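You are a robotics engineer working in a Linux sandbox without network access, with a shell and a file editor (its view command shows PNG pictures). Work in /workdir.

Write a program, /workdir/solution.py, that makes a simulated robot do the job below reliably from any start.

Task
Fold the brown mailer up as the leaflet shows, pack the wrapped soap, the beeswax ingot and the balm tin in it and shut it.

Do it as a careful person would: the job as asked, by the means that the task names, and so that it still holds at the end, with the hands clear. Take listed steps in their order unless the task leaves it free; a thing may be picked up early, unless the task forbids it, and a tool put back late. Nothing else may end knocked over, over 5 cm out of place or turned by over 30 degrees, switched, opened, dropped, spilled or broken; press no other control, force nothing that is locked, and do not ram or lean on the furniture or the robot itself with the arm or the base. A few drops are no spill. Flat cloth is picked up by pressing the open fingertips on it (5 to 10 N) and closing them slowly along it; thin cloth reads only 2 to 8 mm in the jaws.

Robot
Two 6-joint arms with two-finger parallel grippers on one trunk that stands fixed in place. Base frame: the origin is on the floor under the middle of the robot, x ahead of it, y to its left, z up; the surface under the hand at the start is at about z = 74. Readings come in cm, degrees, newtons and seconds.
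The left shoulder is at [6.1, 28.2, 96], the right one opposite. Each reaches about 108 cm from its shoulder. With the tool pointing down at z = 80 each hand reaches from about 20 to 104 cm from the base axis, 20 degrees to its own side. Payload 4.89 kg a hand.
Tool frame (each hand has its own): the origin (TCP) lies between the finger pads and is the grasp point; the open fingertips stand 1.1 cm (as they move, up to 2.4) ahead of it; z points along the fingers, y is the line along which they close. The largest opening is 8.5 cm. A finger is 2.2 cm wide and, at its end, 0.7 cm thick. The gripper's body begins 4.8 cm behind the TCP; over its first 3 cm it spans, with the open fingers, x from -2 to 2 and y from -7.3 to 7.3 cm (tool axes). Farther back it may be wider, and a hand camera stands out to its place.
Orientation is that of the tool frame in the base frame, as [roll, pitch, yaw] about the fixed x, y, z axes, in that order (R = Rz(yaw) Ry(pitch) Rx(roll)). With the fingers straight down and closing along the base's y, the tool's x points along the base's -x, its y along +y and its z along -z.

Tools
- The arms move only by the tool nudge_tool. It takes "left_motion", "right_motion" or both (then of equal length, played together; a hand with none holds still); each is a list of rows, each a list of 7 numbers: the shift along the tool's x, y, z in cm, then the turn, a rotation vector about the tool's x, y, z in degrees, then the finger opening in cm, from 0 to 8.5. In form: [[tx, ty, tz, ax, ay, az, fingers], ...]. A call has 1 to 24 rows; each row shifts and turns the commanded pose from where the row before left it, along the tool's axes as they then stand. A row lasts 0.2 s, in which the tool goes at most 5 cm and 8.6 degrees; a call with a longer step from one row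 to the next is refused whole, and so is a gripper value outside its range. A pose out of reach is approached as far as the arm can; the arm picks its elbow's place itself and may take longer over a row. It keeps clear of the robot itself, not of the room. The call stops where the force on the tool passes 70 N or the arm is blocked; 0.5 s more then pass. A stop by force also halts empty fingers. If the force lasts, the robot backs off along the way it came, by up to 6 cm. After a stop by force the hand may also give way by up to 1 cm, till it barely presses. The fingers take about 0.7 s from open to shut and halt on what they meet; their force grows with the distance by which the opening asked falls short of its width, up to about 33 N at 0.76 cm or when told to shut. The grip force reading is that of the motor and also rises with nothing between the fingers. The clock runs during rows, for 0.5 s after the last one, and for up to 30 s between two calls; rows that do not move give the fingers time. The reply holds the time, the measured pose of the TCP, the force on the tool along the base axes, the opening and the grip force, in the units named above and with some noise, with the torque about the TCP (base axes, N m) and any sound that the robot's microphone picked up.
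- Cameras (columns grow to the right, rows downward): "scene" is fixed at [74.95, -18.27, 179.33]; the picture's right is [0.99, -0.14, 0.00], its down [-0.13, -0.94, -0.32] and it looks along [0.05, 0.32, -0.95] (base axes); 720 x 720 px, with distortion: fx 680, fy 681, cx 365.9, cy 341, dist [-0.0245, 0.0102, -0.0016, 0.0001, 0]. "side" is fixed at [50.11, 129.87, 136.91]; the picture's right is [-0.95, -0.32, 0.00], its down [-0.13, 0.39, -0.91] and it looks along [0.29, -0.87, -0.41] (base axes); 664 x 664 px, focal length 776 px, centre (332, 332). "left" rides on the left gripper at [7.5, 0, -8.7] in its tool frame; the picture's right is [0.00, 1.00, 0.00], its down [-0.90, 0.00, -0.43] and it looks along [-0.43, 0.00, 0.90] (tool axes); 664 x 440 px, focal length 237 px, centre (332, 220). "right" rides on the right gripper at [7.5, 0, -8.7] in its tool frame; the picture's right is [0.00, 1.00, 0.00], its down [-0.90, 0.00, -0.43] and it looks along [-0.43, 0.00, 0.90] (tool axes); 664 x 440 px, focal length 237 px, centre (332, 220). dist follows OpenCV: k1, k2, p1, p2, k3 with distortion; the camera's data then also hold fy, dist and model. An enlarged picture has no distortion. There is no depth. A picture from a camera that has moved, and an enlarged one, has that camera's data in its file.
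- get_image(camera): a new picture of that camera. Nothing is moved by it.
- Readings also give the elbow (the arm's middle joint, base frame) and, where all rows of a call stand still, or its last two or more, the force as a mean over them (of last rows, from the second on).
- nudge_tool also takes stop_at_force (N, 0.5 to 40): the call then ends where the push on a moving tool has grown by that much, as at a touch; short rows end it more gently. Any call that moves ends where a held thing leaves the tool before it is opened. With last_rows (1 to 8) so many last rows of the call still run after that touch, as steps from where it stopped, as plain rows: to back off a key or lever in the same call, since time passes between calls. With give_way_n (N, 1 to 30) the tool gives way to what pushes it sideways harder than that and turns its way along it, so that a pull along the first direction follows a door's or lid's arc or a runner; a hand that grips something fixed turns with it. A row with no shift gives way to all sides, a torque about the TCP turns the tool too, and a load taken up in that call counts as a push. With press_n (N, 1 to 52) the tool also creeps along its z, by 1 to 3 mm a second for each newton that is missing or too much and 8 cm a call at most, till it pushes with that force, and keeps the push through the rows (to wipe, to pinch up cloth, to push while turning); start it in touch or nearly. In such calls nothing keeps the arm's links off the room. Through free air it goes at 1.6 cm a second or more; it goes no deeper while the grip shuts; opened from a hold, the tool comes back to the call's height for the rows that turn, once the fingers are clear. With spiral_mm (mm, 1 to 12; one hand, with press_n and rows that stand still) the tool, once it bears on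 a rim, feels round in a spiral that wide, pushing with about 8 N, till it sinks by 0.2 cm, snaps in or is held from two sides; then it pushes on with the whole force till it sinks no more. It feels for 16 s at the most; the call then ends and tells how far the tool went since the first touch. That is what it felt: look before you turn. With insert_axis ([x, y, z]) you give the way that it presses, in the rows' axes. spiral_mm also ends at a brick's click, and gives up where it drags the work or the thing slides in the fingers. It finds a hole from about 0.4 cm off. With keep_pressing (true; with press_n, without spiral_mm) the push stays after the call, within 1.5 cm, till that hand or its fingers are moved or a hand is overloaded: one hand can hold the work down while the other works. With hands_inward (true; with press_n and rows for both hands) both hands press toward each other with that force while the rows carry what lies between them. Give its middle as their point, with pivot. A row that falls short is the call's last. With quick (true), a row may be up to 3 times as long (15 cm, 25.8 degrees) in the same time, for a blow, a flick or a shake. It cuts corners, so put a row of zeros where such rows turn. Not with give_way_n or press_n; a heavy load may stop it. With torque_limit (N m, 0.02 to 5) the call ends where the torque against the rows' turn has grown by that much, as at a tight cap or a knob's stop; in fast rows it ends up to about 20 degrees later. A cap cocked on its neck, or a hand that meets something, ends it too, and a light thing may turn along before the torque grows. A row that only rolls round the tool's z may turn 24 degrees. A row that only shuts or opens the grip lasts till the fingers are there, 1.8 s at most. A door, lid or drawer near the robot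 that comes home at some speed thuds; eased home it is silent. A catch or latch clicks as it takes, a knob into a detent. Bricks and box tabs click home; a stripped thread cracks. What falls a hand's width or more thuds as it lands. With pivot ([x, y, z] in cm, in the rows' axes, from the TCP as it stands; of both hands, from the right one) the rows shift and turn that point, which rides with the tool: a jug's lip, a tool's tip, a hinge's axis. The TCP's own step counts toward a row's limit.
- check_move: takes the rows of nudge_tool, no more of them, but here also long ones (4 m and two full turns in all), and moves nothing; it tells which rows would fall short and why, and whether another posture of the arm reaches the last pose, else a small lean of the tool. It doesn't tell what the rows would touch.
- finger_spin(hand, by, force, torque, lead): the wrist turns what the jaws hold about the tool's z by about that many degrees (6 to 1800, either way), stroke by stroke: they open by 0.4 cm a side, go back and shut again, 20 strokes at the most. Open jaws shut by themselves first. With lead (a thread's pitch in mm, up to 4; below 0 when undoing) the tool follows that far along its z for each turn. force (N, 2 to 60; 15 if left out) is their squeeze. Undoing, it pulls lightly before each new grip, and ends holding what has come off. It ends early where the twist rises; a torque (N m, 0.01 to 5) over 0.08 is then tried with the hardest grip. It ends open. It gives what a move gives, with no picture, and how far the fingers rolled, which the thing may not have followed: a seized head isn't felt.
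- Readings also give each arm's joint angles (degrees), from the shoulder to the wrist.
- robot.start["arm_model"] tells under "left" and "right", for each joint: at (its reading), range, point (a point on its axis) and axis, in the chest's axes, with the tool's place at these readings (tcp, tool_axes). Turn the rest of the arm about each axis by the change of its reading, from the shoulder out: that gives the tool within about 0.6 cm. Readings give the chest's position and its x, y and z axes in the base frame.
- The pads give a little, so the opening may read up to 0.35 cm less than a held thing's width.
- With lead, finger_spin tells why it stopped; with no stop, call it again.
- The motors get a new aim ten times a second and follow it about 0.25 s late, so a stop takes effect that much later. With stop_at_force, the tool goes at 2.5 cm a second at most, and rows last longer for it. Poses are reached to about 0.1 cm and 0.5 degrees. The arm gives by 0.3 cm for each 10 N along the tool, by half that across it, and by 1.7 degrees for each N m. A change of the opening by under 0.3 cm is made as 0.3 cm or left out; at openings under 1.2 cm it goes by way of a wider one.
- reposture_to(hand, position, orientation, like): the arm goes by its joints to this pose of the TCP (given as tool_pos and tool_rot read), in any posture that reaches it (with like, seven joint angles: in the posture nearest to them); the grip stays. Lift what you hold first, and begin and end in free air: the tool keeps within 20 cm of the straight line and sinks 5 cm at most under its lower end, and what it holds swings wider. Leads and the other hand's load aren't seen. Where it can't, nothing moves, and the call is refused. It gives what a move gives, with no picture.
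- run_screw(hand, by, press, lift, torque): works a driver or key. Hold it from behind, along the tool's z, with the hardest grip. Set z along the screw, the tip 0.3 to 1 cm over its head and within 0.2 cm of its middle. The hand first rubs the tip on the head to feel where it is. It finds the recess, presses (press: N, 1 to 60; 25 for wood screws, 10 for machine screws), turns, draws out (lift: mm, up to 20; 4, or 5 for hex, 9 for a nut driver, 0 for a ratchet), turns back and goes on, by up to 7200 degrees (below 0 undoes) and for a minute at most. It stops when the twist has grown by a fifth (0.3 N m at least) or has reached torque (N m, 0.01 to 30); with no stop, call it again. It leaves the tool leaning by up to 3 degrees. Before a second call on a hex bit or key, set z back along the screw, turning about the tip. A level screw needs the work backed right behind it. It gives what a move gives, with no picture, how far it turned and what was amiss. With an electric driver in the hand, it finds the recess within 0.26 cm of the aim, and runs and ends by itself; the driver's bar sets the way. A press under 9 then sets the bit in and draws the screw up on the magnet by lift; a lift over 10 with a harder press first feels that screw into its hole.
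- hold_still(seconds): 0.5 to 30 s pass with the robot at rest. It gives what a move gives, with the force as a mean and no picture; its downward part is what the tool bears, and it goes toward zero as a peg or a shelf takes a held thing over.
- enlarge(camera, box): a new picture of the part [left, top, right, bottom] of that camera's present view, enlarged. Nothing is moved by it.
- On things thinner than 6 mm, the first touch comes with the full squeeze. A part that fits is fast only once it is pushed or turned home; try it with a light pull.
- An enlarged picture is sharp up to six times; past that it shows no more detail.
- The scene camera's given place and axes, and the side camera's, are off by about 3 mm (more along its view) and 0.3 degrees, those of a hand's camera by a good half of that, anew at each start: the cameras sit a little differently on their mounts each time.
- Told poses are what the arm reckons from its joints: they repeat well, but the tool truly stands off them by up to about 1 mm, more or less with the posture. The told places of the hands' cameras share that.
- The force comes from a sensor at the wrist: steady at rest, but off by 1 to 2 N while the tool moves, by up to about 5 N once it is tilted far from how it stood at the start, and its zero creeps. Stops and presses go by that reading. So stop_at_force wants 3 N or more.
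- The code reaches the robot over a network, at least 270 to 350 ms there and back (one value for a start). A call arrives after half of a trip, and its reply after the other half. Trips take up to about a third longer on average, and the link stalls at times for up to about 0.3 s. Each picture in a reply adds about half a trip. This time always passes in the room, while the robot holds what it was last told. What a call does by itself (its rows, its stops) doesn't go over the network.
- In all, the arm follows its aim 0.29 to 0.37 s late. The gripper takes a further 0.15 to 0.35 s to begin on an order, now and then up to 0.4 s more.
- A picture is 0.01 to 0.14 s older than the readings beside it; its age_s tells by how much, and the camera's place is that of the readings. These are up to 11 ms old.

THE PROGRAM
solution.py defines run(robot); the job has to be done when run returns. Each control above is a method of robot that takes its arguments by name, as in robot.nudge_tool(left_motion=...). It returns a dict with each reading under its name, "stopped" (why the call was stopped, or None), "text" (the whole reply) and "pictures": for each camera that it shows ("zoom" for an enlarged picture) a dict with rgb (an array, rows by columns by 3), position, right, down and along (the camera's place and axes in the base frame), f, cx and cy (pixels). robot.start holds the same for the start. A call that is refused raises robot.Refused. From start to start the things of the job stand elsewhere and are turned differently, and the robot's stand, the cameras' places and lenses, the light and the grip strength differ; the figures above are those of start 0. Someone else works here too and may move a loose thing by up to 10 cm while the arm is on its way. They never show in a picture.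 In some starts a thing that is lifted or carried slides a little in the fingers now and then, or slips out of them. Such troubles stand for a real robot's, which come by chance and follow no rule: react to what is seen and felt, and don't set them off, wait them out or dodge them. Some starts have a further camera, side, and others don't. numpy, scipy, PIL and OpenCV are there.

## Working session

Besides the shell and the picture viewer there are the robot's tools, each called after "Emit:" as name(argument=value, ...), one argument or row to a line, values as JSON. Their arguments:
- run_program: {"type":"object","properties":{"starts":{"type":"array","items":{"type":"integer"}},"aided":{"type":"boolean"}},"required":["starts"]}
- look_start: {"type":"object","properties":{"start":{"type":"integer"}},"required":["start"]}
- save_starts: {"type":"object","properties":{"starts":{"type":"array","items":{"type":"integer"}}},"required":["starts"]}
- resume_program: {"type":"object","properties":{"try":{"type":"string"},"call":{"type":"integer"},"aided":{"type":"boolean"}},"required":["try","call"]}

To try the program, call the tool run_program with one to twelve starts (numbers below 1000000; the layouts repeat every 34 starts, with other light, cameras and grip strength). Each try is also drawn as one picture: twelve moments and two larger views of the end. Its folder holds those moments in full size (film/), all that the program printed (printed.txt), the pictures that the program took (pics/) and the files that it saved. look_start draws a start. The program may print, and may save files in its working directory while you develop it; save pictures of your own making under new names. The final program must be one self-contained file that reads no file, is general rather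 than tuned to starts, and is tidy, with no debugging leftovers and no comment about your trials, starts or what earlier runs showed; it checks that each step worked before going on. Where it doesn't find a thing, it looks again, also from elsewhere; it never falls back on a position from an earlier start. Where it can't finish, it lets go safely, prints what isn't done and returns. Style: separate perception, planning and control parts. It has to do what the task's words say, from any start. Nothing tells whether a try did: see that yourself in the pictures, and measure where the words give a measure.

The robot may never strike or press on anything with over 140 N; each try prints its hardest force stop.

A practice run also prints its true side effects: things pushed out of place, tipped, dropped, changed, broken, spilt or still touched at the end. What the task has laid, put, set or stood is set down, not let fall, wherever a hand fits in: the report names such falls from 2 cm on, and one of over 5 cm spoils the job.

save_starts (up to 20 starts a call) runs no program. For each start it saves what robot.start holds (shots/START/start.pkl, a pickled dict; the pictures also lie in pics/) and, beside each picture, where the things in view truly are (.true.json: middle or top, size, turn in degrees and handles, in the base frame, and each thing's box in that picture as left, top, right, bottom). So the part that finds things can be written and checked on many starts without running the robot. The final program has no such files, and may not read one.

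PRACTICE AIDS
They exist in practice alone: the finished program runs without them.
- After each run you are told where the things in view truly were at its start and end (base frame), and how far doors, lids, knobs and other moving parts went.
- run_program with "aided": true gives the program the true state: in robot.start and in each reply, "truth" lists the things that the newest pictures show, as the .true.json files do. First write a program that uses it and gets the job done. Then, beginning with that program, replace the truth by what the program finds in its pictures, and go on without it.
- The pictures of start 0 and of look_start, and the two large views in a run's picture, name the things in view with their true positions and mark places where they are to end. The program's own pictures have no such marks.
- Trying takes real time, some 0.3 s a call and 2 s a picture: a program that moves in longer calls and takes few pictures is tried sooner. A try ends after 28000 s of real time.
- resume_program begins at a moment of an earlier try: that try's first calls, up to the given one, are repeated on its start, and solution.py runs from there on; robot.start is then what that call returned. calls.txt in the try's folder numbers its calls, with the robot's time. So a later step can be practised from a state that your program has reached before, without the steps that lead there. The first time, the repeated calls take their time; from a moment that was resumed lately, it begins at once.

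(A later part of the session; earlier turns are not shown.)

```bash
cd /workdir; cat src/a_geom.py src/d_see.py
```

```text
"""Folds the brown mailer as its leaflet shows, packs the three goods in it and shuts it.

The blank is brought to the table's front edge, so that fingers can get under its panels. Each crease is
bent past its angle and held there, because card springs back. A model of the mailer is fitted to the
pictures to follow it and to check every fold.
"""
import re
from collections import namedtuple
from dataclasses import dataclass
from functools import partial
from itertools import product

import cv2
import numpy as np
from scipy import ndimage
from scipy.spatial.distance import cdist
from scipy.spatial.transform import Rotation

# ============================================================================
# Geometry (cm, degrees)
# ============================================================================
# Box frame: origin on the table under the middle of the mailer's floor,
# u to the right, v toward the lid, z up.

U, V, UP = np.eye(3)
LEFT, RIGHT = -1, 1
HAND = {LEFT: "left", RIGHT: "right"}
SIDES = (LEFT, RIGHT)

Pose = namedtuple("Pose", "p R gap")


def sin(deg):
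    return np.sin(np.radians(deg))


def cos(deg):
    return np.cos(np.radians(deg))


def unit(vec):
    vec = np.asarray(vec, float)
    return vec / np.linalg.norm(vec)


def wrap(deg, period=360):
    return (deg + period / 2) % period - period / 2


def rot(axis, deg):
    x, y, z = unit(axis)
    K = np.array([[0, -z, y], [z, 0, -x], [-y, x, 0]])
    return np.eye(3) + sin(deg) * K + (1 - cos(deg)) * K @ K


def turn_between(R0, R1):
    """Rotation vector in degrees, in the axes of R0, that leads to R1."""
    return Rotation.from_matrix(R0.T @ R1).as_rotvec(degrees=True)


DOWNWARD = np.diag([-1.0, 1.0, -1.0])  # tool axes of a hand that points down, its camera toward the robot


def lean_and_roll(R):
    """A hand's turn from DOWNWARD: a lean (a rotation vector) after a roll about its own axis, in radians."""
    axis = np.cross(-UP, R[:, 2])
    lean = axis / max(np.linalg.norm(axis), 1e-9) * np.arccos(np.clip(-R[2, 2], -1, 1))
    rolled = (Rotation.from_rotvec(lean).as_matrix() @ DOWNWARD).T @ R
    return np.append(lean, np.arctan2(rolled[1, 0], rolled[0, 0]))


def blend(a, b, share):
    """A pose between two in the base frame; the hand rolls the way that keeps the wrist off its stop."""
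    turn = (1 - share) * lean_and_roll(a.R) + share * lean_and_roll(b.R)
    R = Rotation.from_rotvec(turn[:3]).as_matrix() @ DOWNWARD @ rot(UP, np.degrees(turn[3]))
    return Pose(a.p + share * (b.p - a.p), R, a.gap + share * (b.gap - a.gap))


def angle_between(a, b):
    """An upper bound on how far the hand turns, in degrees, as it blends from one pose to the other."""
    change = lean_and_roll(b.R) - lean_and_roll(a.R)
    return np.degrees(np.linalg.norm(change[:3]) + abs(change[3]))


def shifted(pose, by, gap=None):
    return Pose(pose.p + np.asarray(by, float), pose.R, pose.gap if gap is None else gap)


def squeezing(pose):
    return pose._replace(gap=0)


def sweep(start, end, step):
    return np.linspace(start, end, 1 + max(1, int(np.ceil(abs(end - start) / step))))


def grid(xs, ys, step):
    return np.stack(np.meshgrid(sweep(*xs, step), sweep(*ys, step)), -1).reshape(-1, 2)


def at_height(points, z=0.0):
    return np.column_stack([points, np.full(len(points), z)])


class Frame:
    """A place and a turn about the vertical."""

    def __init__(self, x, y, z, yaw):
        self.origin, self.yaw, self.R = np.array([x, y, z], float), yaw, rot(UP, yaw)

    def to_world(self, points):
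        return np.asarray(points, float) @ self.R.T + self.origin

    def to_local(self, points):
        return (np.asarray(points, float) - self.origin) @ self.R

    def pose(self, local):
        return Pose(self.to_world(local.p), self.R @ local.R, local.gap)

    def local_pose(self, pose):
        return Pose(self.to_local(pose.p), self.R.T @ pose.R, pose.gap)

    def near(self, other, distance, angle, period=360):
        return (np.linalg.norm((self.origin - other.origin)[:2]) < distance
                and abs(wrap(self.yaw - other.yaw, period)) < angle)


def inside(polygon, points):
    """Which of the 2-D points lie in the polygon."""
    x, y = points[:, :1], points[:, 1:2]
    (x0, y0), (x1, y1) = polygon.T, np.roll(polygon, -1, 0).T
    crossing = ((y0 > y) != (y1 > y)) & (x < x0 + (y - y0) * (x1 - x0) / np.where(y1 == y0, 1, y1 - y0))
    return crossing.sum(1) % 2 == 1


def along_outline(corners, spacing, closed=True):
    corners = np.asarray(corners, float)
    ends = np.roll(corners, -1, 0) if closed else corners[1:]
    return np.vstack([np.linspace(a, b, 2 + int(np.linalg.norm(b - a) / spacing)) for a, b in zip(corners, ends)])


# ---------------------------------------------------------------- the mailer

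CARD = 0.3
Panel = namedtuple("Panel", "parent hinge axis outline")


def _both_halves(right_half):
    return list(right_half) + [(-u, v) for u, v in reversed(right_half)]


def _mailer_panels():
    notch = [(1.05, -13.2), (0.9, -12.6), (0.5, -12.17)]
    ear = [(10, 6.6), (15.5, 6.6), (15.88, 6.95), (15.88, 11.35), (13.3, 12.78), (10, 12.93)]
    wing = [(9.2, 13.45), (10.4, 13.73), (11.55, 14.33), (12.66, 15.35), (13.9, 16.9), (15, 18.55), (15, 22.87), (9.2, 24.97)]
    tab = [(24.33, 2.3), (24.55, 2.4), (24.55, 4.4), (24.33, 4.5), (24.33, 5.85)]
    inner = [(17.81, -6.1)] + [(u, -v) for u, v in reversed(tab)] + tab + [(17.81, 6.1)]
    flap = [(8.7, 25.64), (8.7, 29.8), (8.15, 31.1), (6.8, 31.83)]
    table = {
        "floor": (None, (0, 0), U, _both_halves([(10.32, -6.4), (10.32, 6.4)])),
        "front": ("floor", (0, -6.4), -U, _both_halves([(10, -6.4), (10, -13.2)] + notch)),
        "back": ("floor", (0, 6.4), U, _both_halves([(10, 6.4), (10, 13.2)])),
        "lid": ("back", (0, 13.2), U, _both_halves([(9.2, 13.2), (9.2, 25.64)])),
        "flap": ("lid", (0, 25.64), U, _both_halves(flap)),
    }
    for s in SIDES:
        for name, parent, hinge_u, outline in (
                ("front ear", "front", 10, [(u, -v) for u, v in ear]),
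                ("back ear", "back", 10, ear),
                ("outer", "floor", 10.32, [(10.32, -6.45), (17.13, -6.45), (17.13, 6.45), (10.32, 6.45)]),
                ("top", ("outer", s), 17.13, [(17.13, -6.1), (17.81, -6.1), (17.81, 6.1), (17.13, 6.1)]),
                ("inner", ("top", s), 17.81, inner),
                ("wing", "lid", 9.2, wing)):
            table[name, s] = (parent, (s * hinge_u, 0), -s * V, [(s * u, v) for u, v in outline])
    return {name: Panel(parent, np.array([*hinge, CARD / 2]), axis, np.array(outline, float))
            for name, (parent, hinge, axis, outline) in table.items()}


PANELS = _mailer_panels()


def panel_motion(name, angles):
    """(R, t) that carries points of the flat blank to where the folded panel has them."""
    panel = PANELS[name]
    if panel.parent is None:
        return np.eye(3), np.zeros(3)
    R, t = panel_motion(panel.parent, angles)
    fold = rot(panel.axis, angles.get(name, 0))
    return R @ fold, t + R @ (panel.hinge - fold @ panel.hinge)


def panel_point(name, angles, u, v, z=CARD / 2):
    R, t = panel_motion(name, angles)
    return R @ [u, v, z] + t


def side_folds(s, ears, outer=0, top=0, inner=0):
    return {("front ear", s): ears, ("back ear", s): ears, ("outer", s): outer, ("top", s): top, ("inner", s): inner}


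TRAY = {"front": 89, "back": 89, **side_folds(LEFT, 90, 90, 90, 90), **side_folds(RIGHT, 90, 90, 90, 90)}


def _blank_points():
    spots = grid((-25, 25), (-14, 32), 2)
    return at_height(np.vstack([part for panel in PANELS.values()
                                for part in (along_outline(panel.outline, 1), spots[inside(panel.outline, spots)])]))


BLANK = _blank_points()


# ----------------------------------------------------------- the other things

def rectangle(width, length):
    return np.array([(width, length), (-width, length), (-width, -length), (width, -length)]) / 2


def circle(diameter):
    return np.array([(cos(a), sin(a)) for a in range(0, 360, 15)]) * diameter / 2


@dataclass(frozen=True, eq=False)
class Thing:
    """An outline with its length along v, drawn up from `bottom` to `top`: the part that has the thing's colour."""

    name: str
    outline: np.ndarray
    width: float
    bottom: float
    top: float
    period: float  # the turn after which it looks the same


SOAP = Thing("wrapped soap", rectangle(4.8, 7.4), 4.8, 0, 1.9, 180)
INGOT = Thing("beeswax ingot", rectangle(3.2, 8.0), 3.2, 0, 1.6, 180)
TIN = Thing("balm tin", circle(4.9), 5.0, 1.15, 1.6, 15)
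BOARD = Thing("order board", rectangle(13, 26), 13, 0, 0.9, 180)
TABLE_RIM = Thing("table", rectangle(80, 6) + (-22, 3), 80, -0.01, 0, 360)
GOODS = (SOAP, INGOT, TIN)
ROUGH_TABLE_HEIGHT = 74.0


def off_board(board, points):
    """How far outside the board's outline the points lie; below 0 inside."""
    beyond = np.abs(board.to_local(points)[..., :2]) - BOARD.outline[0]
    return np.linalg.norm(np.maximum(beyond, 0), axis=-1) + np.minimum(beyond.max(-1), 0)


def over_floor(box, point):
    return inside(PANELS["floor"].outline, box.to_local(point)[None])[0]


# --------------------------------------------------------------- the gripper

OPEN = 8.5
PAD_HALF_WIDTH, PAD_THICKNESS, PAD_LENGTH = 1.1, 0.6, 3.7


def tip_reach(gap):
    """How far the fingertips stand ahead of the TCP; they swing forward as they close."""
    return np.sqrt(5.749 ** 2 - (gap / 2 - 0.57) ** 2) - 3.3


def finger_points(gap):
    """Points on the edges of both pads, in tool axes, from midway between the fingertips."""
    edges = [np.linspace((x, s * y, 0), (x, s * y, -PAD_LENGTH), 38)
             for s in SIDES for x in (-PAD_HALF_WIDTH, PAD_HALF_WIDTH) for y in (gap / 2, gap / 2 + PAD_THICKNESS)]
    return np.vstack(edges)


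def leaning(azimuth=0, tilt=0, closing=-U):
    """Tool axes, in the box frame, of a hand whose wrist leans by tilt toward the azimuth (0 is +u).

    The fingers close as nearly along `closing` as they can: -U puts the camera on the -v side,
    -V on the +u side and V on the -u side.
    """
    z = -np.array([sin(tilt) * cos(azimuth), sin(tilt) * sin(azimuth), cos(tilt)])
    y = unit(closing - z * (closing @ z))
    return np.column_stack([np.cross(y, z), y, z])


def tip_at(point, R, gap=0.0):
    return Pose(np.asarray(point, float) - R[:, 2] * tip_reach(gap), R, gap)


def tip_of(pose):
    return pose.p + pose.R[:, 2] * tip_reach(pose.gap)


def raised(pose, height):
    """The pose, lifted if need be till its fingertips are at that height."""
    return shifted(pose, UP * max(0, height - tip_of(pose)[2]))


def lowest(pose):
    return tip_of(pose)[2] + (finger_points(pose.gap) @ pose.R[2]).min()


def standing_at(u, v, z, R, gap=0.0):
    """Pose with the fingertips over (u, v) and their lowest corner at height z."""
    return tip_at([u, v, z - (finger_points(gap) @ R[2]).min()], R, gap)


def against(name, angles, u, v, R, gap=0.0, clear=0.0, face=-1, finger=0):
    """Pose whose fingers touch a panel's outer (face -1) or inner (+1) side, the tips by its point (u, v).

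    With `finger` (the sign of its y in tool axes), that finger alone does so.
    """
    Rp, t = panel_motion(name, angles)
    offset = V * finger * gap / 2
    points = finger_points(gap)
    points = (points[points[:, 1] * finger >= 0] - offset) @ (Rp.T @ R).T + [u, v, 0]
    over = points[inside(PANELS[name].outline, points), 2]
    height = -over.max() - clear if face < 0 else CARD - over.min() + clear
    return tip_at(Rp @ [u, v, height] + t - R @ offset, R, gap)


def from_side(side, azimuth, tilt):
    """Tool axes of a hand that leans out to its own side, and toward +v by the azimuth; its camera is in front."""
    return leaning(90 - side * (90 - azimuth), tilt, -np.array([cos(azimuth), side * sin(azimuth), 0]))


def gripping(name, angles, u, v, away, camera, gap=0.0):
    """Pose whose fingertips pinch a panel at its point (u, v).

    `away` points from there to the wrist and `camera` to the camera's side, both as on the flat blank.
    """
    z = -unit(away)
    x = unit(camera - z * (camera @ z))
    Rp, t = panel_motion(name, angles)
    return tip_at(Rp @ [u, v, CARD / 2] + t, Rp @ np.column_stack([x, np.cross(z, x), z]), gap)


# ============================================================================
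# Perception: flat-faced models are fitted to colour edges in the pictures
# ============================================================================

Slab = namedtuple("Slab", "R t outline thickness")
Contour = namedtuple("Contour", "slab local points normals free")
Sighting = namedtuple("Sighting", "frame angles support")

# Weights on log(red, green, blue) under which a thing stands out from what lies around it.
WARM = (1.0, 0.0, -1.0)
TINT = {SOAP: (-1.3, 3.0, -1.7), INGOT: (-0.4, 1.4, -1.0), TIN: (0.6, -1.1, 0.5), TABLE_RIM: (-1.0, 1.3, 0.0)}

# How far a camera may sit from its given place (cm) and axes (degrees).
MOUNT_PLAY = {"left": [0.18] * 6, "right": [0.18] * 6, "scene": [0.3, 0.3, 0.6, 0.3, 0.3, 0.3]}


def mailer_model(z, angles, place):
    """The mailer's slabs; a place is (x, y, yaw)."""
    frame = frame_of(place, z)
    motions = {name: panel_motion(name, angles) for name in PANELS}
    return [Slab(frame.R @ R, frame.to_world(t), PANELS[name].outline, CARD) for name, (R, t) in motions.items()]


def thing_model(z, thing, place):
    frame = frame_of(place, z + thing.bottom)
    return [Slab(frame.R, frame.origin, thing.outline, thing.top - thing.bottom)]


def edge_points(model):
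    return np.vstack([at_height(along_outline(slab.outline, 0.6), z) @ slab.R.T + slab.t
                      for slab in model for z in (0, slab.thickness)])


def frame_of(place, z):
    return Frame(place[0], place[1], z, place[2])


def place_of(frame):
    return np.append(frame.origin[:2], frame.yaw)


def around(point, reach, step):
    return grid((-reach, reach), (-reach, reach), step) + point[:2]


class View:
    """A picture with its camera; `mount` corrects the camera's place (cm) and turn (degrees) in its own axes."""

    def __init__(self, camera, picture, mount, gap=None):
        self.camera, self.picture, self.gap = camera, picture, gap
        self.logs = np.log(cv2.GaussianBlur(np.asarray(picture["rgb"], np.float32), (0, 0), 0.9) + 20)
        self.remount(mount)

    def remount(self, mount):
        axes = np.column_stack([self.picture[key] for key in ("right", "down", "along")])
        self.eye = self.picture["position"] + axes @ mount[:3]
        self.axes = axes @ Rotation.from_rotvec(mount[3:], degrees=True).as_matrix()

    def project(self, points):
        """Columns, rows and whether the picture shows the points."""
        picture = self.picture
        x, y, z = np.moveaxis((points - self.eye) @ self.axes, -1, 0)
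        x, y = x / np.maximum(z, 1), y / np.maximum(z, 1)
        if "dist" in picture:
            k1, k2, p1, p2, k3 = picture["dist"][:5]
            r = x * x + y * y
< truncated lines 401-405 >
... - 2)
        if self.gap is not None:
            aside, jaw = np.abs(x), self.gap / 25
            shown &= (y < 0.06 + 0.6 * np.maximum(aside - jaw - 0.3, 0)) | ((aside < jaw - 0.1) & (y < 0.55))
        return column, row, shown

    def sample(self, image, points):
        """The image's values where it shows the points, and nan elsewhere."""
        column, row, shown = self.project(points)
        return np.where(shown, ndimage.map_coordinates(image, [row, column], order=1, mode="nearest"), np.nan)

    def blank_out(self, points):
        """Drop the part of the picture that lies between the points."""
        pixels = np.column_stack(self.project(points)[:2]).round().astype(np.int32)
        cv2.fillConvexPoly(self.logs, cv2.convexHull(pixels), (np.nan,) * 3)


def rim(outline, spacing):
    """Points spread along an outline, with its outward normals there."""
    sides = np.roll(outline, -1, 0) - outline
    lengths = np.linalg.norm(sides, axis=1)
    ends = np.cumsum(lengths)
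    along = np.arange(spacing / 2, ends[-1], spacing)
    i = np.searchsorted(ends, along)
    tangents = sides[i] / lengths[i, None]
    winding = np.sign((outline[:, 0] * sides[:, 1] - outline[:, 1] * sides[:, 0]).sum())
    return outline[i] + tangents * (along - ends[i] + lengths[i])[:, None], winding * tangents[:, ::-1] * [1, -1]


def first_hit(slabs, eye, points):
    """How far behind each point the line of sight first meets a slab (below 0: in front of it)."""
    share = np.full(len(points), np.inf)
    for slab in slabs:
        start, rays = (eye - slab.t) @ slab.R, (points - eye) @ slab.R
        with np.errstate(divide="ignore"):
            cut = (slab.thickness / 2 - start[2]) / rays[:, 2]
        near = np.flatnonzero((cut > 0) & (cut < share))
        near = near[inside(slab.outline, start + rays[near] * cut[near, None])]
        share[near] = cut[near]
    return (share - 1) * np.linalg.norm(points - eye, axis=1)


def contour(model, eye, spacing=0.5, screens=()):
    """The edges that bound the model's slabs as seen from the eye; `free` ones have no slab behind them."""
    parts = []
    for index, slab in enumerate(model):
        flat, outward = map(at_height, rim(slab.outline, spacing))
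        rays = flat + UP * slab.thickness / 2 - (eye - slab.t) @ slab.R
        normals = np.cross(np.cross(UP, outward), rays)
        normals *= np.copysign(1 / np.linalg.norm(normals, axis=1), (normals * outward).sum(1))[:, None]
        local = flat + np.outer(normals[:, 2] > 0, UP * slab.thickness)
        parts.append((np.full(len(flat), index), local, local @ slab.R.T + slab.t, normals @ slab.R.T))
    slab, local, points, normals = map(np.concatenate, zip(*parts))
    behind = first_hit(model, eye, points + 0.25 * normals)
    seen = (behind > 1.5) & (first_hit([*model, *screens], eye, points + 0.02 * normals) > -0.3)
    return Contour(slab[seen], local[seen], points[seen], normals[seen], np.isinf(behind[seen]))


def edge_profiles(view, edges, tint, offsets):
    """For each contour point, how strongly the picture shows an edge between successive offsets along its normal.

    A free edge shows as a fall of the tint, one in front of another slab as a change of brightness.
    """
    points = edges.points[:, None] + offsets[:, None] * edges.normals[:, None]
    strength = np.empty((len(points), len(offsets) - 1))
    strength[edges.free] = -np.diff(view.sample(view.logs @ tint, points[edges.free])) - 0.015
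    strength[~edges.free] = 0.6 * (np.abs(np.diff(view.sample(view.logs[..., 1], points[~edges.free]))) - 0.03)
    return np.maximum(strength, 0) / 0.25


def support(model, views, tint, screens=()):
    """For each contour point that the views show, from 0 to 1, how clearly an edge lies on it."""
    found = []
    for view in views:
        profiles = edge_profiles(view, contour(model, view.eye, screens=screens), tint, np.linspace(-0.25, 0.25, 5))
        found.append(np.minimum(profiles.sum(1) / 0.6, 1))
    found = np.concatenate(found)
    return found[~np.isnan(found)]


def fit(build, start, spread, views, tint, windows=(0.8, 0.4, 0.2, 0.12), screens=(), cameras=()):
    """The parameters, near `start`, for which the contours of build(parameters) lie best on the views' edges.

    The last parameters are the mounts of the given cameras, six for each.
    """
    start, spread = np.asarray(start, float), np.asarray(spread, float)
    params, own = start.copy(), len(start) - 6 * len(cameras)
    for window in windows:
        offsets = np.linspace(-2.5, 2.5, 21) * window
        between = (offsets[1:] + offsets[:-1]) / 2
        model = build(params[:own])
        nudged = [build(params[:own] + 1e-3 * step) for step in np.eye(own)]
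        motions = [(np.array([s.R for s in slabs]), np.array([s.t for s in slabs])) for slabs in nudged]
        profiles, slopes = [], []
        for view in views:
            if cameras:
                view.remount(params[own:].reshape(-1, 6)[cameras.index(view.camera)])
            edges = contour(model, view.eye, screens=screens)
            profiles.append(np.nan_to_num(edge_profiles(view, edges, tint, offsets)))
            moved = [np.einsum("nij,nj->ni", R[edges.slab], edges.local) + t[edges.slab] for R, t in motions]
            swing = np.radians(np.cross(edges.points - view.eye, edges.normals))
            by_mount = -np.hstack([edges.normals @ view.axes, swing @ view.axes])
            slopes.append(np.column_stack([((m - edges.points) * edges.normals).sum(1) / 1e-3 for m in moved]
                                          + [by_mount * (camera == view.camera) for camera in cameras]))
        profiles, slopes = np.vstack(profiles), np.vstack(slopes) * spread
        step, gone = np.zeros(len(params)), (params - start) / spread
        for _ in range(8):
            votes = profiles * np.exp(-0.5 * ((between - (slopes @ step)[:, None]) / window) ** 2)
            mass = votes.sum(1) + 1e-9
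            weighted = slopes.T * np.minimum(mass, 1) / (0.1 ** 2 + window ** 2)
            step = np.linalg.solve(weighted @ slopes + np.eye(len(params)), weighted @ (votes @ between / mass) - gone)
        params = params + step * spread
    return params


def search(build, views, tint, centres, yaws, depth):
    """The place at which the model stands out best from its surroundings, and how well, up to 1.

    The tint is compared at `depth` inside and outside the model's outline.
    """
    images, middle = [view.logs @ tint for view in views], centres.mean(0)
    shifts = at_height(centres - middle)[:, None]
    scores = []
    for yaw in yaws:
        contrasts = []
        for view, image in zip(views, images):
            edges = contour(build((*middle, yaw)), view.eye, 1.5 * depth)
            points, across = shifts + edges.points[edges.free], depth * edges.normals[edges.free]
            contrasts.append(view.sample(image, points - across) - view.sample(image, points + across))
        contrast = np.clip(np.hstack(contrasts) / 0.2, -1, 1)
        scores.append(np.nansum(contrast, 1) / np.maximum(np.isfinite(contrast).sum(1), contrast.shape[1] / len(views)))
    turn, centre = np.unravel_index(np.argmax(scores), np.shape(scores))
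    return np.append(centres[centre], yaws[turn]), scores[turn][centre]


def share(supports):
    """The mean support, which counts for less where little is seen."""
    return supports.sum() / max(len(supports), 20)


def follow(views, frame, folds):
    """Fit the mailer's place and all its hinges, from a guess at them."""
    hinges = [name for name in PANELS if name != "floor"]
    guess = np.array([folds.get(name, 0) for name in hinges], float)

    def build(params):
        return mailer_model(frame.origin[2], dict(zip(hinges, params[3:])), params[:3])

    spread = [0.7, 0.7, 2, *np.where(guess % 90 == 0, 1, 4)]
    params = fit(build, [*place_of(frame), *guess], spread, views, WARM)
    return Sighting(frame_of(params, frame.origin[2]), dict(zip(hinges, params[3:])), support(build(params), views, WARM))


def nearest_stage(stages, angles):
    return min(stages, key=lambda stage: sum((angle - stage.get(name, 0)) ** 2 for name, angle in angles.items()))


class Eyes:
    """Takes the pictures and keeps what they have shown.

    `desk` is a frame on the table's front edge, ahead of the robot; `board` and `box` are those things' frames.
    `folds` is the stage that the mailer has reached, and `angles` are its hinges as last measured.
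    """

    def __init__(self, robot):
        self.robot, self.table = robot, ROUGH_TABLE_HEIGHT
        self.mounts = {camera: np.zeros(6) for camera in MOUNT_PLAY}
        self.overview = self.desk = self.board = self.box = None
        self.folds, self.angles = {}, {}

    def view(self, camera):
        reply = self.robot.get_image(camera=camera)
        return View(camera, reply["pictures"][camera], self.mounts[camera], reply.get(camera + "_finger_gap"))

    def close_up(self, point, size=58):
        """The scene camera's view of a square around the point."""
        whole = self.overview
        height, width = whole.logs.shape[:2]
        half = min(whole.picture["f"] * size / ((point - whole.eye) @ whole.axes[:, 2]), height, width) / 2
        middle = np.clip(whole.project(point)[:2], half, (width - half, height - half))
        reply = self.robot.enlarge(camera="scene", box=[int(c) for c in (*(middle - half), *(middle + half))])
        return View("scene", reply["pictures"]["zoom"], self.mounts["scene"])

    def mailer_views(self):
        return [self.view("left"), self.view("right"), self.close_up(self.box.to_world((0, 6, 4)))]

    def find_layout(self, hand_cameras):
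        """Find the table's edge, the flat blank and the board roughly. False if one of them is not seen."""
        self.overview = self.view("scene")
        views, z = [self.overview, *map(self.view, hand_cameras)], self.table
        desk, desk_score = search(partial(thing_model, z, TABLE_RIM), views, TINT[TABLE_RIM],
                                  at_height(sweep(40, 75, 0.5)), sweep(-100, -80, 1), 0.6)
        region = (desk[0], desk[0] + 48), (-40, 70)
        box, box_score = search(partial(mailer_model, z, {}), views, WARM, grid(*region, 1.5), np.arange(0, 360, 5), 1.3)
        centres = grid(*region, 1.2)
        centres = centres[cdist(centres, frame_of(box, z).to_world(BLANK)[:, :2]).min(1) > 5]
        board, board_score = search(partial(thing_model, z, BOARD), views, WARM, centres, np.arange(0, 180, 6), 1.0)
        self.desk, self.box, self.board = (frame_of(place, z) for place in (desk, box, board))
        return desk_score > 0.15 and min(box_score, board_score) > 0.5

    def calibrate(self, views):
        """Fit the blank and the cameras' mounts to views from several sides, then the board and the table's edge.

        False if the views do not agree.
        """
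        z, cameras = self.table, list(MOUNT_PLAY)
        blank = partial(mailer_model, z, {})
        params = fit(blank, [*place_of(self.box), *np.zeros(6 * len(cameras))], np.hstack([2, 2, 5, *MOUNT_PLAY.values()]),
                     views, WARM, (1, 1, 0.8, 0.4, 0.2, 0.12, 0.12), cameras=cameras)
        if min(share(support(blank(params), [view], WARM)) for view in views) < 0.5:
            return False
        self.box, self.mounts = frame_of(params, z), dict(zip(cameras, params[3:].reshape(-1, 6)))
        self.board = frame_of(fit(partial(thing_model, z, BOARD), place_of(self.board), (2, 2, 5), views, WARM), z)
        over_table = [view for view in views if self.desk.to_local(view.eye)[1] > 1]
        self.desk = frame_of(fit(partial(thing_model, z, TABLE_RIM), place_of(self.desk), (1, 0.01, 2), over_table,
                                 TINT[TABLE_RIM], screens=blank(params)), z)
        return True

    def watch(self, outcomes):
        """Find the mailer anew, and which of the given changes its folds have undergone. False if it is not seen."""
        views = self.mailer_views()
        stages = [{**self.folds, **change} for change in outcomes or [{}]]
        place, _ = search(partial(mailer_model, self.table, stages[0]), views, WARM,
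                          around(self.box.origin, 12, 1.2), self.box.yaw + sweep(-25, 25, 5), 1.1)
        found = frame_of(place, self.table)
        guesses = [self.box] if found.near(self.box, 1, 3) else [self.box, found]
        best = max((follow(views, guess, stage) for guess in guesses for stage in stages),
                   key=lambda sighting: (sighting.support - 0.4).sum())
        stage = nearest_stage(stages, best.angles)
        if not best.frame.near(self.box, 0.5, 1.5):
            best = follow(views, best.frame, stage)
        if share(best.support) < 0.36:
            return False
        self.box, self.folds, self.angles = best.frame, stage, best.angles
        return True

    def shows(self, folds):
        return all(self.folds.get(name) == angle and self.angles[name] > angle - 10 for name, angle in folds.items())

    def ground(self, point):
        """The height of what a good at that point would lie on."""
        point = np.append(point[:2], 0)
        if off_board(self.board, point) < 0:
            return self.table + BOARD.top
        return self.table + CARD * over_floor(self.box, point)

    def obstacles(self, goods):
        """Points on the edges of the mailer, the board and the given goods."""
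        model = mailer_model(self.table, self.angles, place_of(self.box))
        for thing, frame in {BOARD: self.board, **goods}.items():
            model += thing_model(frame.origin[2], thing, place_of(frame))
        return edge_points(model)

    def find_goods(self, view, point, reach, clarity):
        """The frames of the goods that the view shows within reach of the point.

        Their tints overlap, so the plainest one is taken first and blanked out before the others are sought.
        """
        centres, z, found = around(point, reach, 0.7), self.ground(point), {}
        for _ in GOODS:
            best = {good: search(partial(thing_model, z, good), [view], TINT[good], centres, np.arange(0, good.period, 15), 0.7)
                    for good in GOODS if good not in found}
            good = max(best, key=lambda good: best[good][1])
            place, score = best[good]
            if score < 0.55:
                break
            found[good] = self.fit_good(good, view, place, clarity)
            view.blank_out(edge_points(thing_model(z, good, place)))
        return {good: frame for good, frame in found.items() if frame}

    def fit_good(self, good, view, guess, clarity):
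        """The good's frame close to a guessed place, or None if its outline has less support than `clarity`."""
        z, tint = self.ground(guess), TINT[good]
        build = partial(thing_model, z, good)
        place = fit(build, guess, (1, 1, 10), [view], tint)
        return frame_of(place, z) if share(support(build(place), [view], tint)) > clarity else None
```

```bash
cd /workdir; cat src/c_plan.py src/b_ctrl.py
```

```text
# ============================================================================
# Planning: where the mailer goes, and poses of the hands (in the box frame, unless said otherwise)
# ============================================================================

FLOOR_INSET = 3.5  # of the floor's middle from the table's edge, while the tray is folded
ARM_BASE = {s: np.array([6.0, -s * 42.0, 96.0]) for s in SIDES}
REACH = 91.0  # from its arm's base, of a hand that points down at the table


def lookouts(z):
    """Places in the base frame from which to survey the table, and the hand cameras that help from there."""
    yield {s: [tip_at((50, 22 - s * 42, z + 14), DOWNWARD)] for s in SIDES}, ()
    for x, spread in ((72, 28), (64, 40), (78, 18)):
        yield {s: [tip_at((x, 12 - s * spread, z + 32), DOWNWARD, OPEN)] for s in SIDES}, HAND.values()


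def bare_spot(desk, box, board):
    """A point on the table, handy for the right hand, that is clear of the blank and the board."""
    spots = desk.to_world(at_height(grid((-20, 22), (4, 24), 2)))
    return spots[np.argmax(np.minimum(cdist(spots, box.to_world(BLANK)).min(1), off_board(board, spots)))]


def calibrating(box, s, roll):
    """Hand high beside the blank, in the base frame; seeing it from two rolls tells how the camera is mounted."""
    x, y, z = box.to_world((0, 4, 22))
    return tip_at((min(x, 76) - 8, y - s * 18, z), rot(UP, s * roll) @ DOWNWARD, OPEN)


def folding_station(desk, board):
    """The blank's front hangs over the table's edge, as far to the right as the board leaves room for it and a hand."""
    swept = along_outline([(26, -8, 0), (26, 8, 0), (22, 8, 0), (22, 17, 0), (16.5, 17, 0), (16.5, 26, 0)], 0.5, False)
    stations = [Frame(*desk.to_world((u, FLOOR_INSET, 0)), desk.yaw) for u in sweep(-22, -33.5, 0.5)]
    return next((frame for frame in stations if off_board(board, frame.to_world(swept)).min() > 0.2), stations[-1])


def packing_station(desk, folding):
    """The tray stands wholly on the table, where the right hand reaches into it."""
    return Frame(*desk.to_world((max(desk.to_local(folding.origin)[0], -24), 12.5, 0)), desk.yaw)


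def edge_at(desk, box, u):
    """The v at which the table's edge passes under the mailer at u."""
    return -desk.to_local(box.to_world((u, 0, 0)))[1]


def standing_by(s, z=12):
    """Hand beside the mailer's front corner, its camera on the mailer."""
    return tip_at((s * 24, -9, z), from_side(s, -20, 40))


def caging(s, way, clear, z):
    """Closed hand in the corner between an ear and a side strip; `way` picks the diagonal."""
    return standing_at(s * (15.75 + PAD_THICKNESS + clear), s * way * (6.45 + PAD_HALF_WIDTH + clear), z, leaning())


def carry_route(start, goal, board, way):
    """Frames through which the caged blank goes, swinging out to the left as far as the board makes it."""
    swept = np.vstack([BLANK, tip_of(caging(RIGHT, way, 1.5, 0))])
    for swing in (0, 2, 4, 6, 8):
        route = [Frame(*(start.origin + k * (goal.origin - start.origin) + V * swing * min(1, 5 * k, 3 * (1 - k))),
                       start.yaw + np.clip(1.25 * k - 0.25 * (swing > 0), 0, 1) * wrap(goal.yaw - start.yaw))
                 for k in np.linspace(0, 1, 16)[1:]]
        if min(off_board(board, frame.to_world(swept)).min() for frame in route[2:]) > 1.5:
            break
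    return route + [goal]


def cage_room(box, board, way):
    """How much reach and clearance the hands have to spare when they cage the blank; below 0 they cannot."""
    tips = {s: box.to_world(tip_of(caging(s, way, 1.2, 0))) for s in SIDES}
    return min(off_board(board, tips[RIGHT]) - 1.8, *(REACH - np.linalg.norm((tips[s] - ARM_BASE[s])[:2]) for s in SIDES))


def cage_way(box, board, station):
    """A diagonal across which the blank can be caged, or 0."""
    ways = (1, -1) if wrap(box.yaw - station.yaw) < -25 else (-1, 1)
    return next((way for way in ways if cage_room(box, board, way) > 0), 0)


def drawn_nearer(desk, box, board):
    """Where to drag a blank that cannot be caged as it lies."""
    def merit(goal):
        room = min(6, max(cage_room(goal, board, way) for way in (1, -1)))
        cramped = min(0, off_board(board, goal.to_world(BLANK)).min() - 2, desk.to_local(goal.origin)[1] - 8)
        return room + 3 * cramped - 0.05 * np.linalg.norm(goal.origin - box.origin)

    return max((Frame(*(box.origin + shift), box.yaw) for shift in at_height(grid((-12, 4), (-10, 10), 2))), key=merit)


def seesaw(z):
    """Hand over the front wall, which overhangs the table: pressing it down lifts the far end of the blank."""
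    return standing_at(3, -10.8, z, leaning(-30, 20))


def under_flap(u, z):
    return standing_at(u, 27.7, z, leaning(180, 62, -V))


def raising_back(a):
    azimuth, tilt = np.interp(a, (90, 120), (180, 130)), np.interp(a, (40, 90, 120), (62, 50, 25))
    u, v = np.interp(a, (120, 134), (-7, -1)), np.interp(a, (120, 134), (27.7, 18))
    return against("flap" if v > 25.64 else "lid", {"back": a, "lid": np.interp(v, (16, 27), (2, 8))}, u, v,
                   leaning(azimuth, tilt, rot(UP, azimuth) @ V))


def raising_front(a, box_y):
    """The farther left the mailer lies, the less the hand leans to the front, where its arm would meet the trunk."""
    azimuth = np.interp(box_y, (28, 33), (-42, -36))
    return against("front", {"front": a}, 7.0, np.interp(a, (0, 30), (-12.4, -11.6)), from_side(RIGHT, azimuth, 63))


def turning_ear(s, ear, a):
    way, azimuths = (-1, (-35, -22, -10, 12)) if ear == "front ear" else (1, (38, 8, -18, -28))
    return against((ear, s), {"front": 83, "back": 83, (ear, s): a}, s * 14.3, way * 9.6,
                   from_side(s, np.interp(a, (-15, 25, 70, 150), azimuths), 59))


def diagonal(s):
    return leaning(0, 0, rot(UP, s * 45) @ -U)


def lifting(s, a, edge):
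    """Hand under the part of a side strip that overhangs the table's edge (at v = edge), raised by a."""
    v = edge - 0.4 - (finger_points(0) @ from_side(s, -20, 60)[1]).max() + np.interp(a, (13, 30), (0, 0.6))
    return against(("inner", s), {("outer", s): a}, s * np.interp(a, (5, 25), (23.0, 22.6)), v,
                   from_side(s, np.interp(a, (25, 80), (-20, -12)), np.interp(a, (25, 84), (60, 28))))


def rolling(s, b):
    """Open hand whose inner finger has turned the inner wall by b while the other comes down outside."""
    angles = {("outer", s): np.interp(b, (-70, -10, 20, 90, 135), (26, 86, 96, 96, 90)),
              ("top", s): np.clip(b, 0, 90), ("inner", s): max(b - 90, 0)}
    finger = panel_point(("inner", s), angles, s * np.interp(b, (90, 150), (22.6, 23.0)), 1.5, -0.33)
    tilt = np.interp(b, (-60, 0, 60, 100, 140), (50, 25, 18, 12, 0))
    R = rot(U, 25) @ from_side(s, 0, tilt)
    if b > 90:
        outside = np.interp(b, (90, 110, 140), (13.5, 12.5, 10.5))
        gap = np.clip((outside - s * finger[0] - 0.33) / cos(tilt), 0, OPEN)
    else:
        gap = np.interp(b, (-25, 0), (0, OPEN))
    return tip_at(finger - s * R[:, 1] * (0.33 + gap / 2), R, gap)


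def on_ears(s, z, gap):
    """Hand that lies across both ears of a side, its fingers' lower edges at height z over them."""
    R = leaning(90 - s * 94, 78, rot(UP, -s * 4) @ (s * V))
    return tip_at(np.array([s * 10.4, 0, z]) + R[:, 2] * 0.8 + R[:, 0] * PAD_HALF_WIDTH, R, gap)


def astride(s, z, gap, offset=0.0, tilt=0):
    """Hand astride a side wall, leaning toward the front, the lowest corner of its fingertips at height z."""
    upright = standing_at(s * (9.98 + offset), 1.5, z, rot(U, 25) @ from_side(s, 0, 0), gap)
    return Pose(upright.p, rot(V, s * tilt) @ upright.R, gap)


def holding_wall(s, z=4.0, gap=0.9):
    """Hand that pinches the front part of a side wall."""
    return standing_at(s * 9.98, -2.5, z, rot(U, 25) @ from_side(s, 0, 0), gap)


PACKING_AXES = leaning(-90, 20)
Grip = namedtuple("Grip", "pose width")  # the open hand around a good, in the base frame, and what it will close on


def packing(u, v, z, gap=0.0):
    """Hand that closes along u and leans to the front, clear of the upright lid."""
    return standing_at(u, v, z, PACKING_AXES, gap)


def carrying(width, u, v, z):
    return squeezing(packing(u, v, z, width))


def grips(good, spot, box, misses):
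    """Ways to take a good, the handiest first: across its width with ever less play, then across its length.

    Each miss moves the next of these kinds to the front. Leaning toward the shoulder lengthens the reach.
    """
    length = np.ptp(good.outline[:, 1])
    kinds = ([(0, 20, good.width, good.width + play) for play in (2.4, 1.2, 0.6)]
             + [(90, tilt, length, min(length + 2.4, OPEN)) for tilt in (20, -30)])
    headings = np.array([0, 45, -45]) if good is TIN else np.array([0, 180]) + spot.yaw - box.yaw
    axis = np.cross(UP, ARM_BASE[RIGHT] - spot.origin)
    return [Grip(grasping(spot, rot(axis, lean) @ rot(UP, box.yaw + turn) @ leaning(-90, tilt), 0, opening), width)
            for across, tilt, width, opening in np.roll(kinds, -misses, 0)
            for lean, turn in product((0, 5, 10, 15), sorted(wrap(headings + across), key=lambda turn: abs(turn - 15)))
            if abs(turn) < 140]


def overlooking(box, point):
    """Hand whose camera looks into the tray if the point lies there, and else at the table around the point."""
    u, v, _ = box.to_local(point)
    return packing(0, -1, 13, OPEN) if over_floor(box, point) else packing(max(u, 23), np.clip(v - 6, -10, 14), 22, OPEN)


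def grasping(spot, R, z, gap):
    """Hand around a good, in the base frame, drawn back along its axis till its fingertips are z above the good's foot."""
    return shifted(standing_at(*spot.origin, R, gap), R[:, 2] * z / R[2, 2])


def room(pose, obstacles):
    """How far the obstacles' points stay from the jaws and the body of a hand that comes along its axis to the pose."""
    x, y, z = ((obstacles[obstacles[:, 2] > lowest(pose) + 0.5] - pose.p) @ pose.R).T
    blocks = (PAD_HALF_WIDTH, pose.gap / 2 + 0.8, tip_reach(pose.gap)), (2, 7.3, -2.5)
    return min(np.max([np.abs(x) - dx, np.abs(y) - dy, z - dz], 0).min() for dx, dy, dz in blocks)


def way_out(good, spot, box, obstacles):
    """The shortest shift after which a good lies free, with ample room for the handiest grip."""
    pose = grips(good, spot, box, 0)[0].pose
    raised_points = spot.to_local(obstacles[obstacles[:, 2] > spot.origin[2] + 0.5])[:, :2]

    def merit(by):
        free = (np.abs(raised_points - (by @ spot.R)[:2]) - good.outline.max(0)).max(1).min()
        return min(room(shifted(pose, by), obstacles), free, 1.5) - 0.03 * np.linalg.norm(by)

    shifts = at_height(grid((-14, 14), (-14, 14), 1))
    return max(shifts[box.to_local(spot.origin + shifts)[:, 1] > -6], key=merit)


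def way_round(start, others):
    """Points (u, v) by which a load gets from the start to the tray's side without passing over the other goods."""
    end = (23, -2)

    def cost(via):
        path = along_outline([start, via, end], 0.5, False)
        nearness = sum(np.maximum(8 - np.linalg.norm(path - other, axis=1), 0).sum() for other in others)
        return 0.4 * np.linalg.norm(np.diff(path, axis=0), axis=1).sum() + nearness

    return min(grid((25, 47), (-6, 20), 2), key=cost), end


def is_stowed(good, spot, box, aside):
    """Whether a good lies in the tray where the wings and the flap pass it and, if asked, leaves the middle free."""
    u, v, _ = box.to_local(spot.to_world(at_height(good.outline))).T
    return (np.abs(u).max() < 8.9 and -5.2 < v.min() and v.max() < 6.4
            and (not aside or max(u.min(), -u.max()) > 6.8 - good.width))


def folding_wing(s, a):
    """Hand whose front finger has turned a wing by a, while the other finger backs up the lid."""
    name, angles = ("wing", s), {**TRAY, ("wing", s): a}
    R = leaning(90 - s * 90, 62, -s * V)
    Rp, t = panel_motion(name, angles)
    finger = np.array([(x, y, z) for x in (-PAD_HALF_WIDTH, PAD_HALF_WIDTH)
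                       for y in (0, s * PAD_THICKNESS) for z in (0, -1.0)]) @ R.T
    spot = Rp @ [s * 13.5, 19.8, 0] + t - Rp[:, 2] * (finger @ Rp[:, 2]).max()
    behind = panel_point("lid", angles, 0, 19.8, 0)[1] + np.interp(a, (90, 130), (1.0, 0.1))
    gap = max(behind - spot[1], 0)
    return tip_at(spot + V * gap / 2, R, gap)


def folding_flap(a, gap=0.0, back=0.0):
    away = np.array([-sin(20), cos(20), 0])
    return gripping("flap", {**TRAY, "flap": a}, -2 + back * away[0], 28.3 + back * away[1], away, -U, gap)


def backstop():
    """Closed hand behind the back wall, so that the box does not slide while the flap is tucked."""
    return against("back", {"back": 91}, 7.0, 11.2, from_side(RIGHT, 15, 58), clear=-0.1)


OVER_LID = leaning(-100, 22, V)


def tucking(lid, flap, clear=0.0):
    """Hand astride the lid's front edge: its front finger turns the flap in, the other follows the lid."""
    return against("flap", {"back": 91, "lid": lid, "flap": flap}, 1.0, 29.3, OVER_LID, 4.8, clear, finger=-1)


def shutting(lid, clear=0.0):
    """Open hand whose rear finger bears on the lid."""
    return against("lid", {"back": 90, "lid": lid}, 1.0, 22.3, OVER_LID, OPEN, clear, finger=1)


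# What each fold may leave behind, the wanted outcome first.

def wall_outcomes(wall):
    return [{wall: angle} for angle in ({"back": 78, "front": 81}[wall], 53, 28, 0)]


def ear_outcomes(s):
    return [{"back": 73, "front": 75, ("front ear", s): front, ("back ear", s): back}
            for front, back in ((84, 82), (84, 0), (0, 82), (45, 45), (0, 0))]


def strip_outcomes(s):
    return [side_folds(s, 84, 42), side_folds(s, 75, 3, 16), side_folds(s, 80)]


def side_outcomes(s, first):
    locked = {**TRAY, **side_folds(-s, 75)} if first else TRAY
    return [locked, side_folds(s, 84, 52, 40, 65), side_folds(s, 84, 53, 30), *strip_outcomes(s)]


def half_rolled(s, first):
    return {"back": 80, "front": 80, **side_folds(s, 105, 93, 55, 12)} if first else side_folds(s, 90, 90, 57, 11)


def wing_outcomes(s):
    return [{("wing", s): angle} for angle in (88, 45, 0)]


FLAP_OUTCOMES = [{"flap": angle} for angle in (55, 28, 0)]
LID_OUTCOMES = [{"back": 91, "lid": lid, "flap": flap} for lid, flap in ((91, 89), (66, 108), (45, 65), (22, 60), (0, 55))]


# ============================================================================
# Control
# ============================================================================

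class Failure(Exception):
    """A step could not be done."""


class Arms:
    """Moves both hands through absolute poses, keeping account of what was commanded."""

    MAX_ROWS = 24
    TOUCH, GRIP_EMPTY = "as much as was asked", "held thing left the tool"

    def __init__(self, robot):
        self.robot, self.reading, self.clicks = robot, robot.start, 0
        self.commanded = {s: self.measured(s)._replace(gap=float(np.clip(self.gap(s), 0, OPEN))) for s in SIDES}

    def gap(self, side):
        return self.reading[HAND[side] + "_finger_gap"]

    def measured(self, side):
        R = Rotation.from_euler("xyz", self.reading[HAND[side] + "_tool_rot"], degrees=True).as_matrix()
        return Pose(np.array(self.reading[HAND[side] + "_tool_pos"], float), R, self.gap(side))

    def wait(self, seconds):
        self.reading = self.robot.hold_still(seconds=seconds)

    def reaches(self, side, poses):
        rows = self._rows([self.commanded[side], *poses])
        return "fall short" not in self.robot.check_move(**{HAND[side] + "_motion": rows})["text"]

    def move(self, paths, speed=4.5, turn=8.0, **options):
        """Play the paths ({side: poses}) together, at up to `speed` cm and `turn` degrees a row.

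        True if a touch that was asked for ended them.
        """
        steps, restarts = self._steps(paths, speed, turn), 0
        while steps:
            stopped = self._play(steps[:self.MAX_ROWS], options)
            if not stopped:
                steps = steps[self.MAX_ROWS:]
            elif self.TOUCH in stopped:
                return True
            elif self.GRIP_EMPTY in stopped and restarts < 6:
                # Fingers that were pressed apart on the card spring together as they lift: go on from here.
                row = int(re.search(r"row (\d+)", stopped).group(1))
                rest = steps[min(row, len(steps)) - 1:]
                steps, restarts = self._steps({s: [step[s] for step in rest] for s in paths}, speed, turn), restarts + 1
            else:
                raise Failure("the arm was stopped: " + stopped)
        return False

    def _steps(self, paths, speed, turn):
        steps, now = [], {s: self.commanded[s] for s in paths}
        for i in range(max(map(len, paths.values()))):
            goal = {s: path[min(i, len(path) - 1)] for s, path in paths.items()}
            need = max(max(np.linalg.norm(goal[s].p - now[s].p) / speed,
                           angle_between(now[s], goal[s]) / turn) for s in paths)
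            count = max(1, int(np.ceil(need - 1e-6)))
            steps += [{s: blend(now[s], goal[s], k / count) for s in paths} for k in range(1, count + 1)]
            now = goal
        return steps

    def _play(self, steps, options):
        tracks = {s: [self.commanded[s]] + [step[s] for step in steps] for s in steps[0]}
        rows = {HAND[s] + "_motion": self._rows(track) for s, track in tracks.items()}
        self.reading = self.robot.nudge_tool(**rows, **options)
        stopped = self.reading["stopped"]
        self.clicks += self.reading["text"].count("click")
        if not stopped:
            self.commanded.update({s: track[-1] for s, track in tracks.items()})
        elif self.TOUCH in stopped:
            self.commanded.update({s: self._nearest(track, self.measured(s).p) for s, track in tracks.items()})
        else:
            self.commanded = {s: self.measured(s)._replace(gap=self.commanded[s].gap) for s in SIDES}
        if "out of reach" in self.reading["text"]:
            raise Failure("a pose was out of reach")
        return stopped

    @staticmethod
    def _rows(track):
        return [np.hstack([a.R.T @ (b.p - a.p), turn_between(a.R, b.R), np.clip(b.gap, 0, OPEN)]).tolist()
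                for a, b in zip(track, track[1:])]

    @staticmethod
    def _nearest(track, point):
        options = []
        for a, b in zip(track, track[1:]):
            step = b.p - a.p
            options.append(blend(a, b, np.clip((point - a.p) @ step / (step @ step + 1e-12), 0, 1)))
        return min(options, key=lambda pose: np.linalg.norm(pose.p - point))
```

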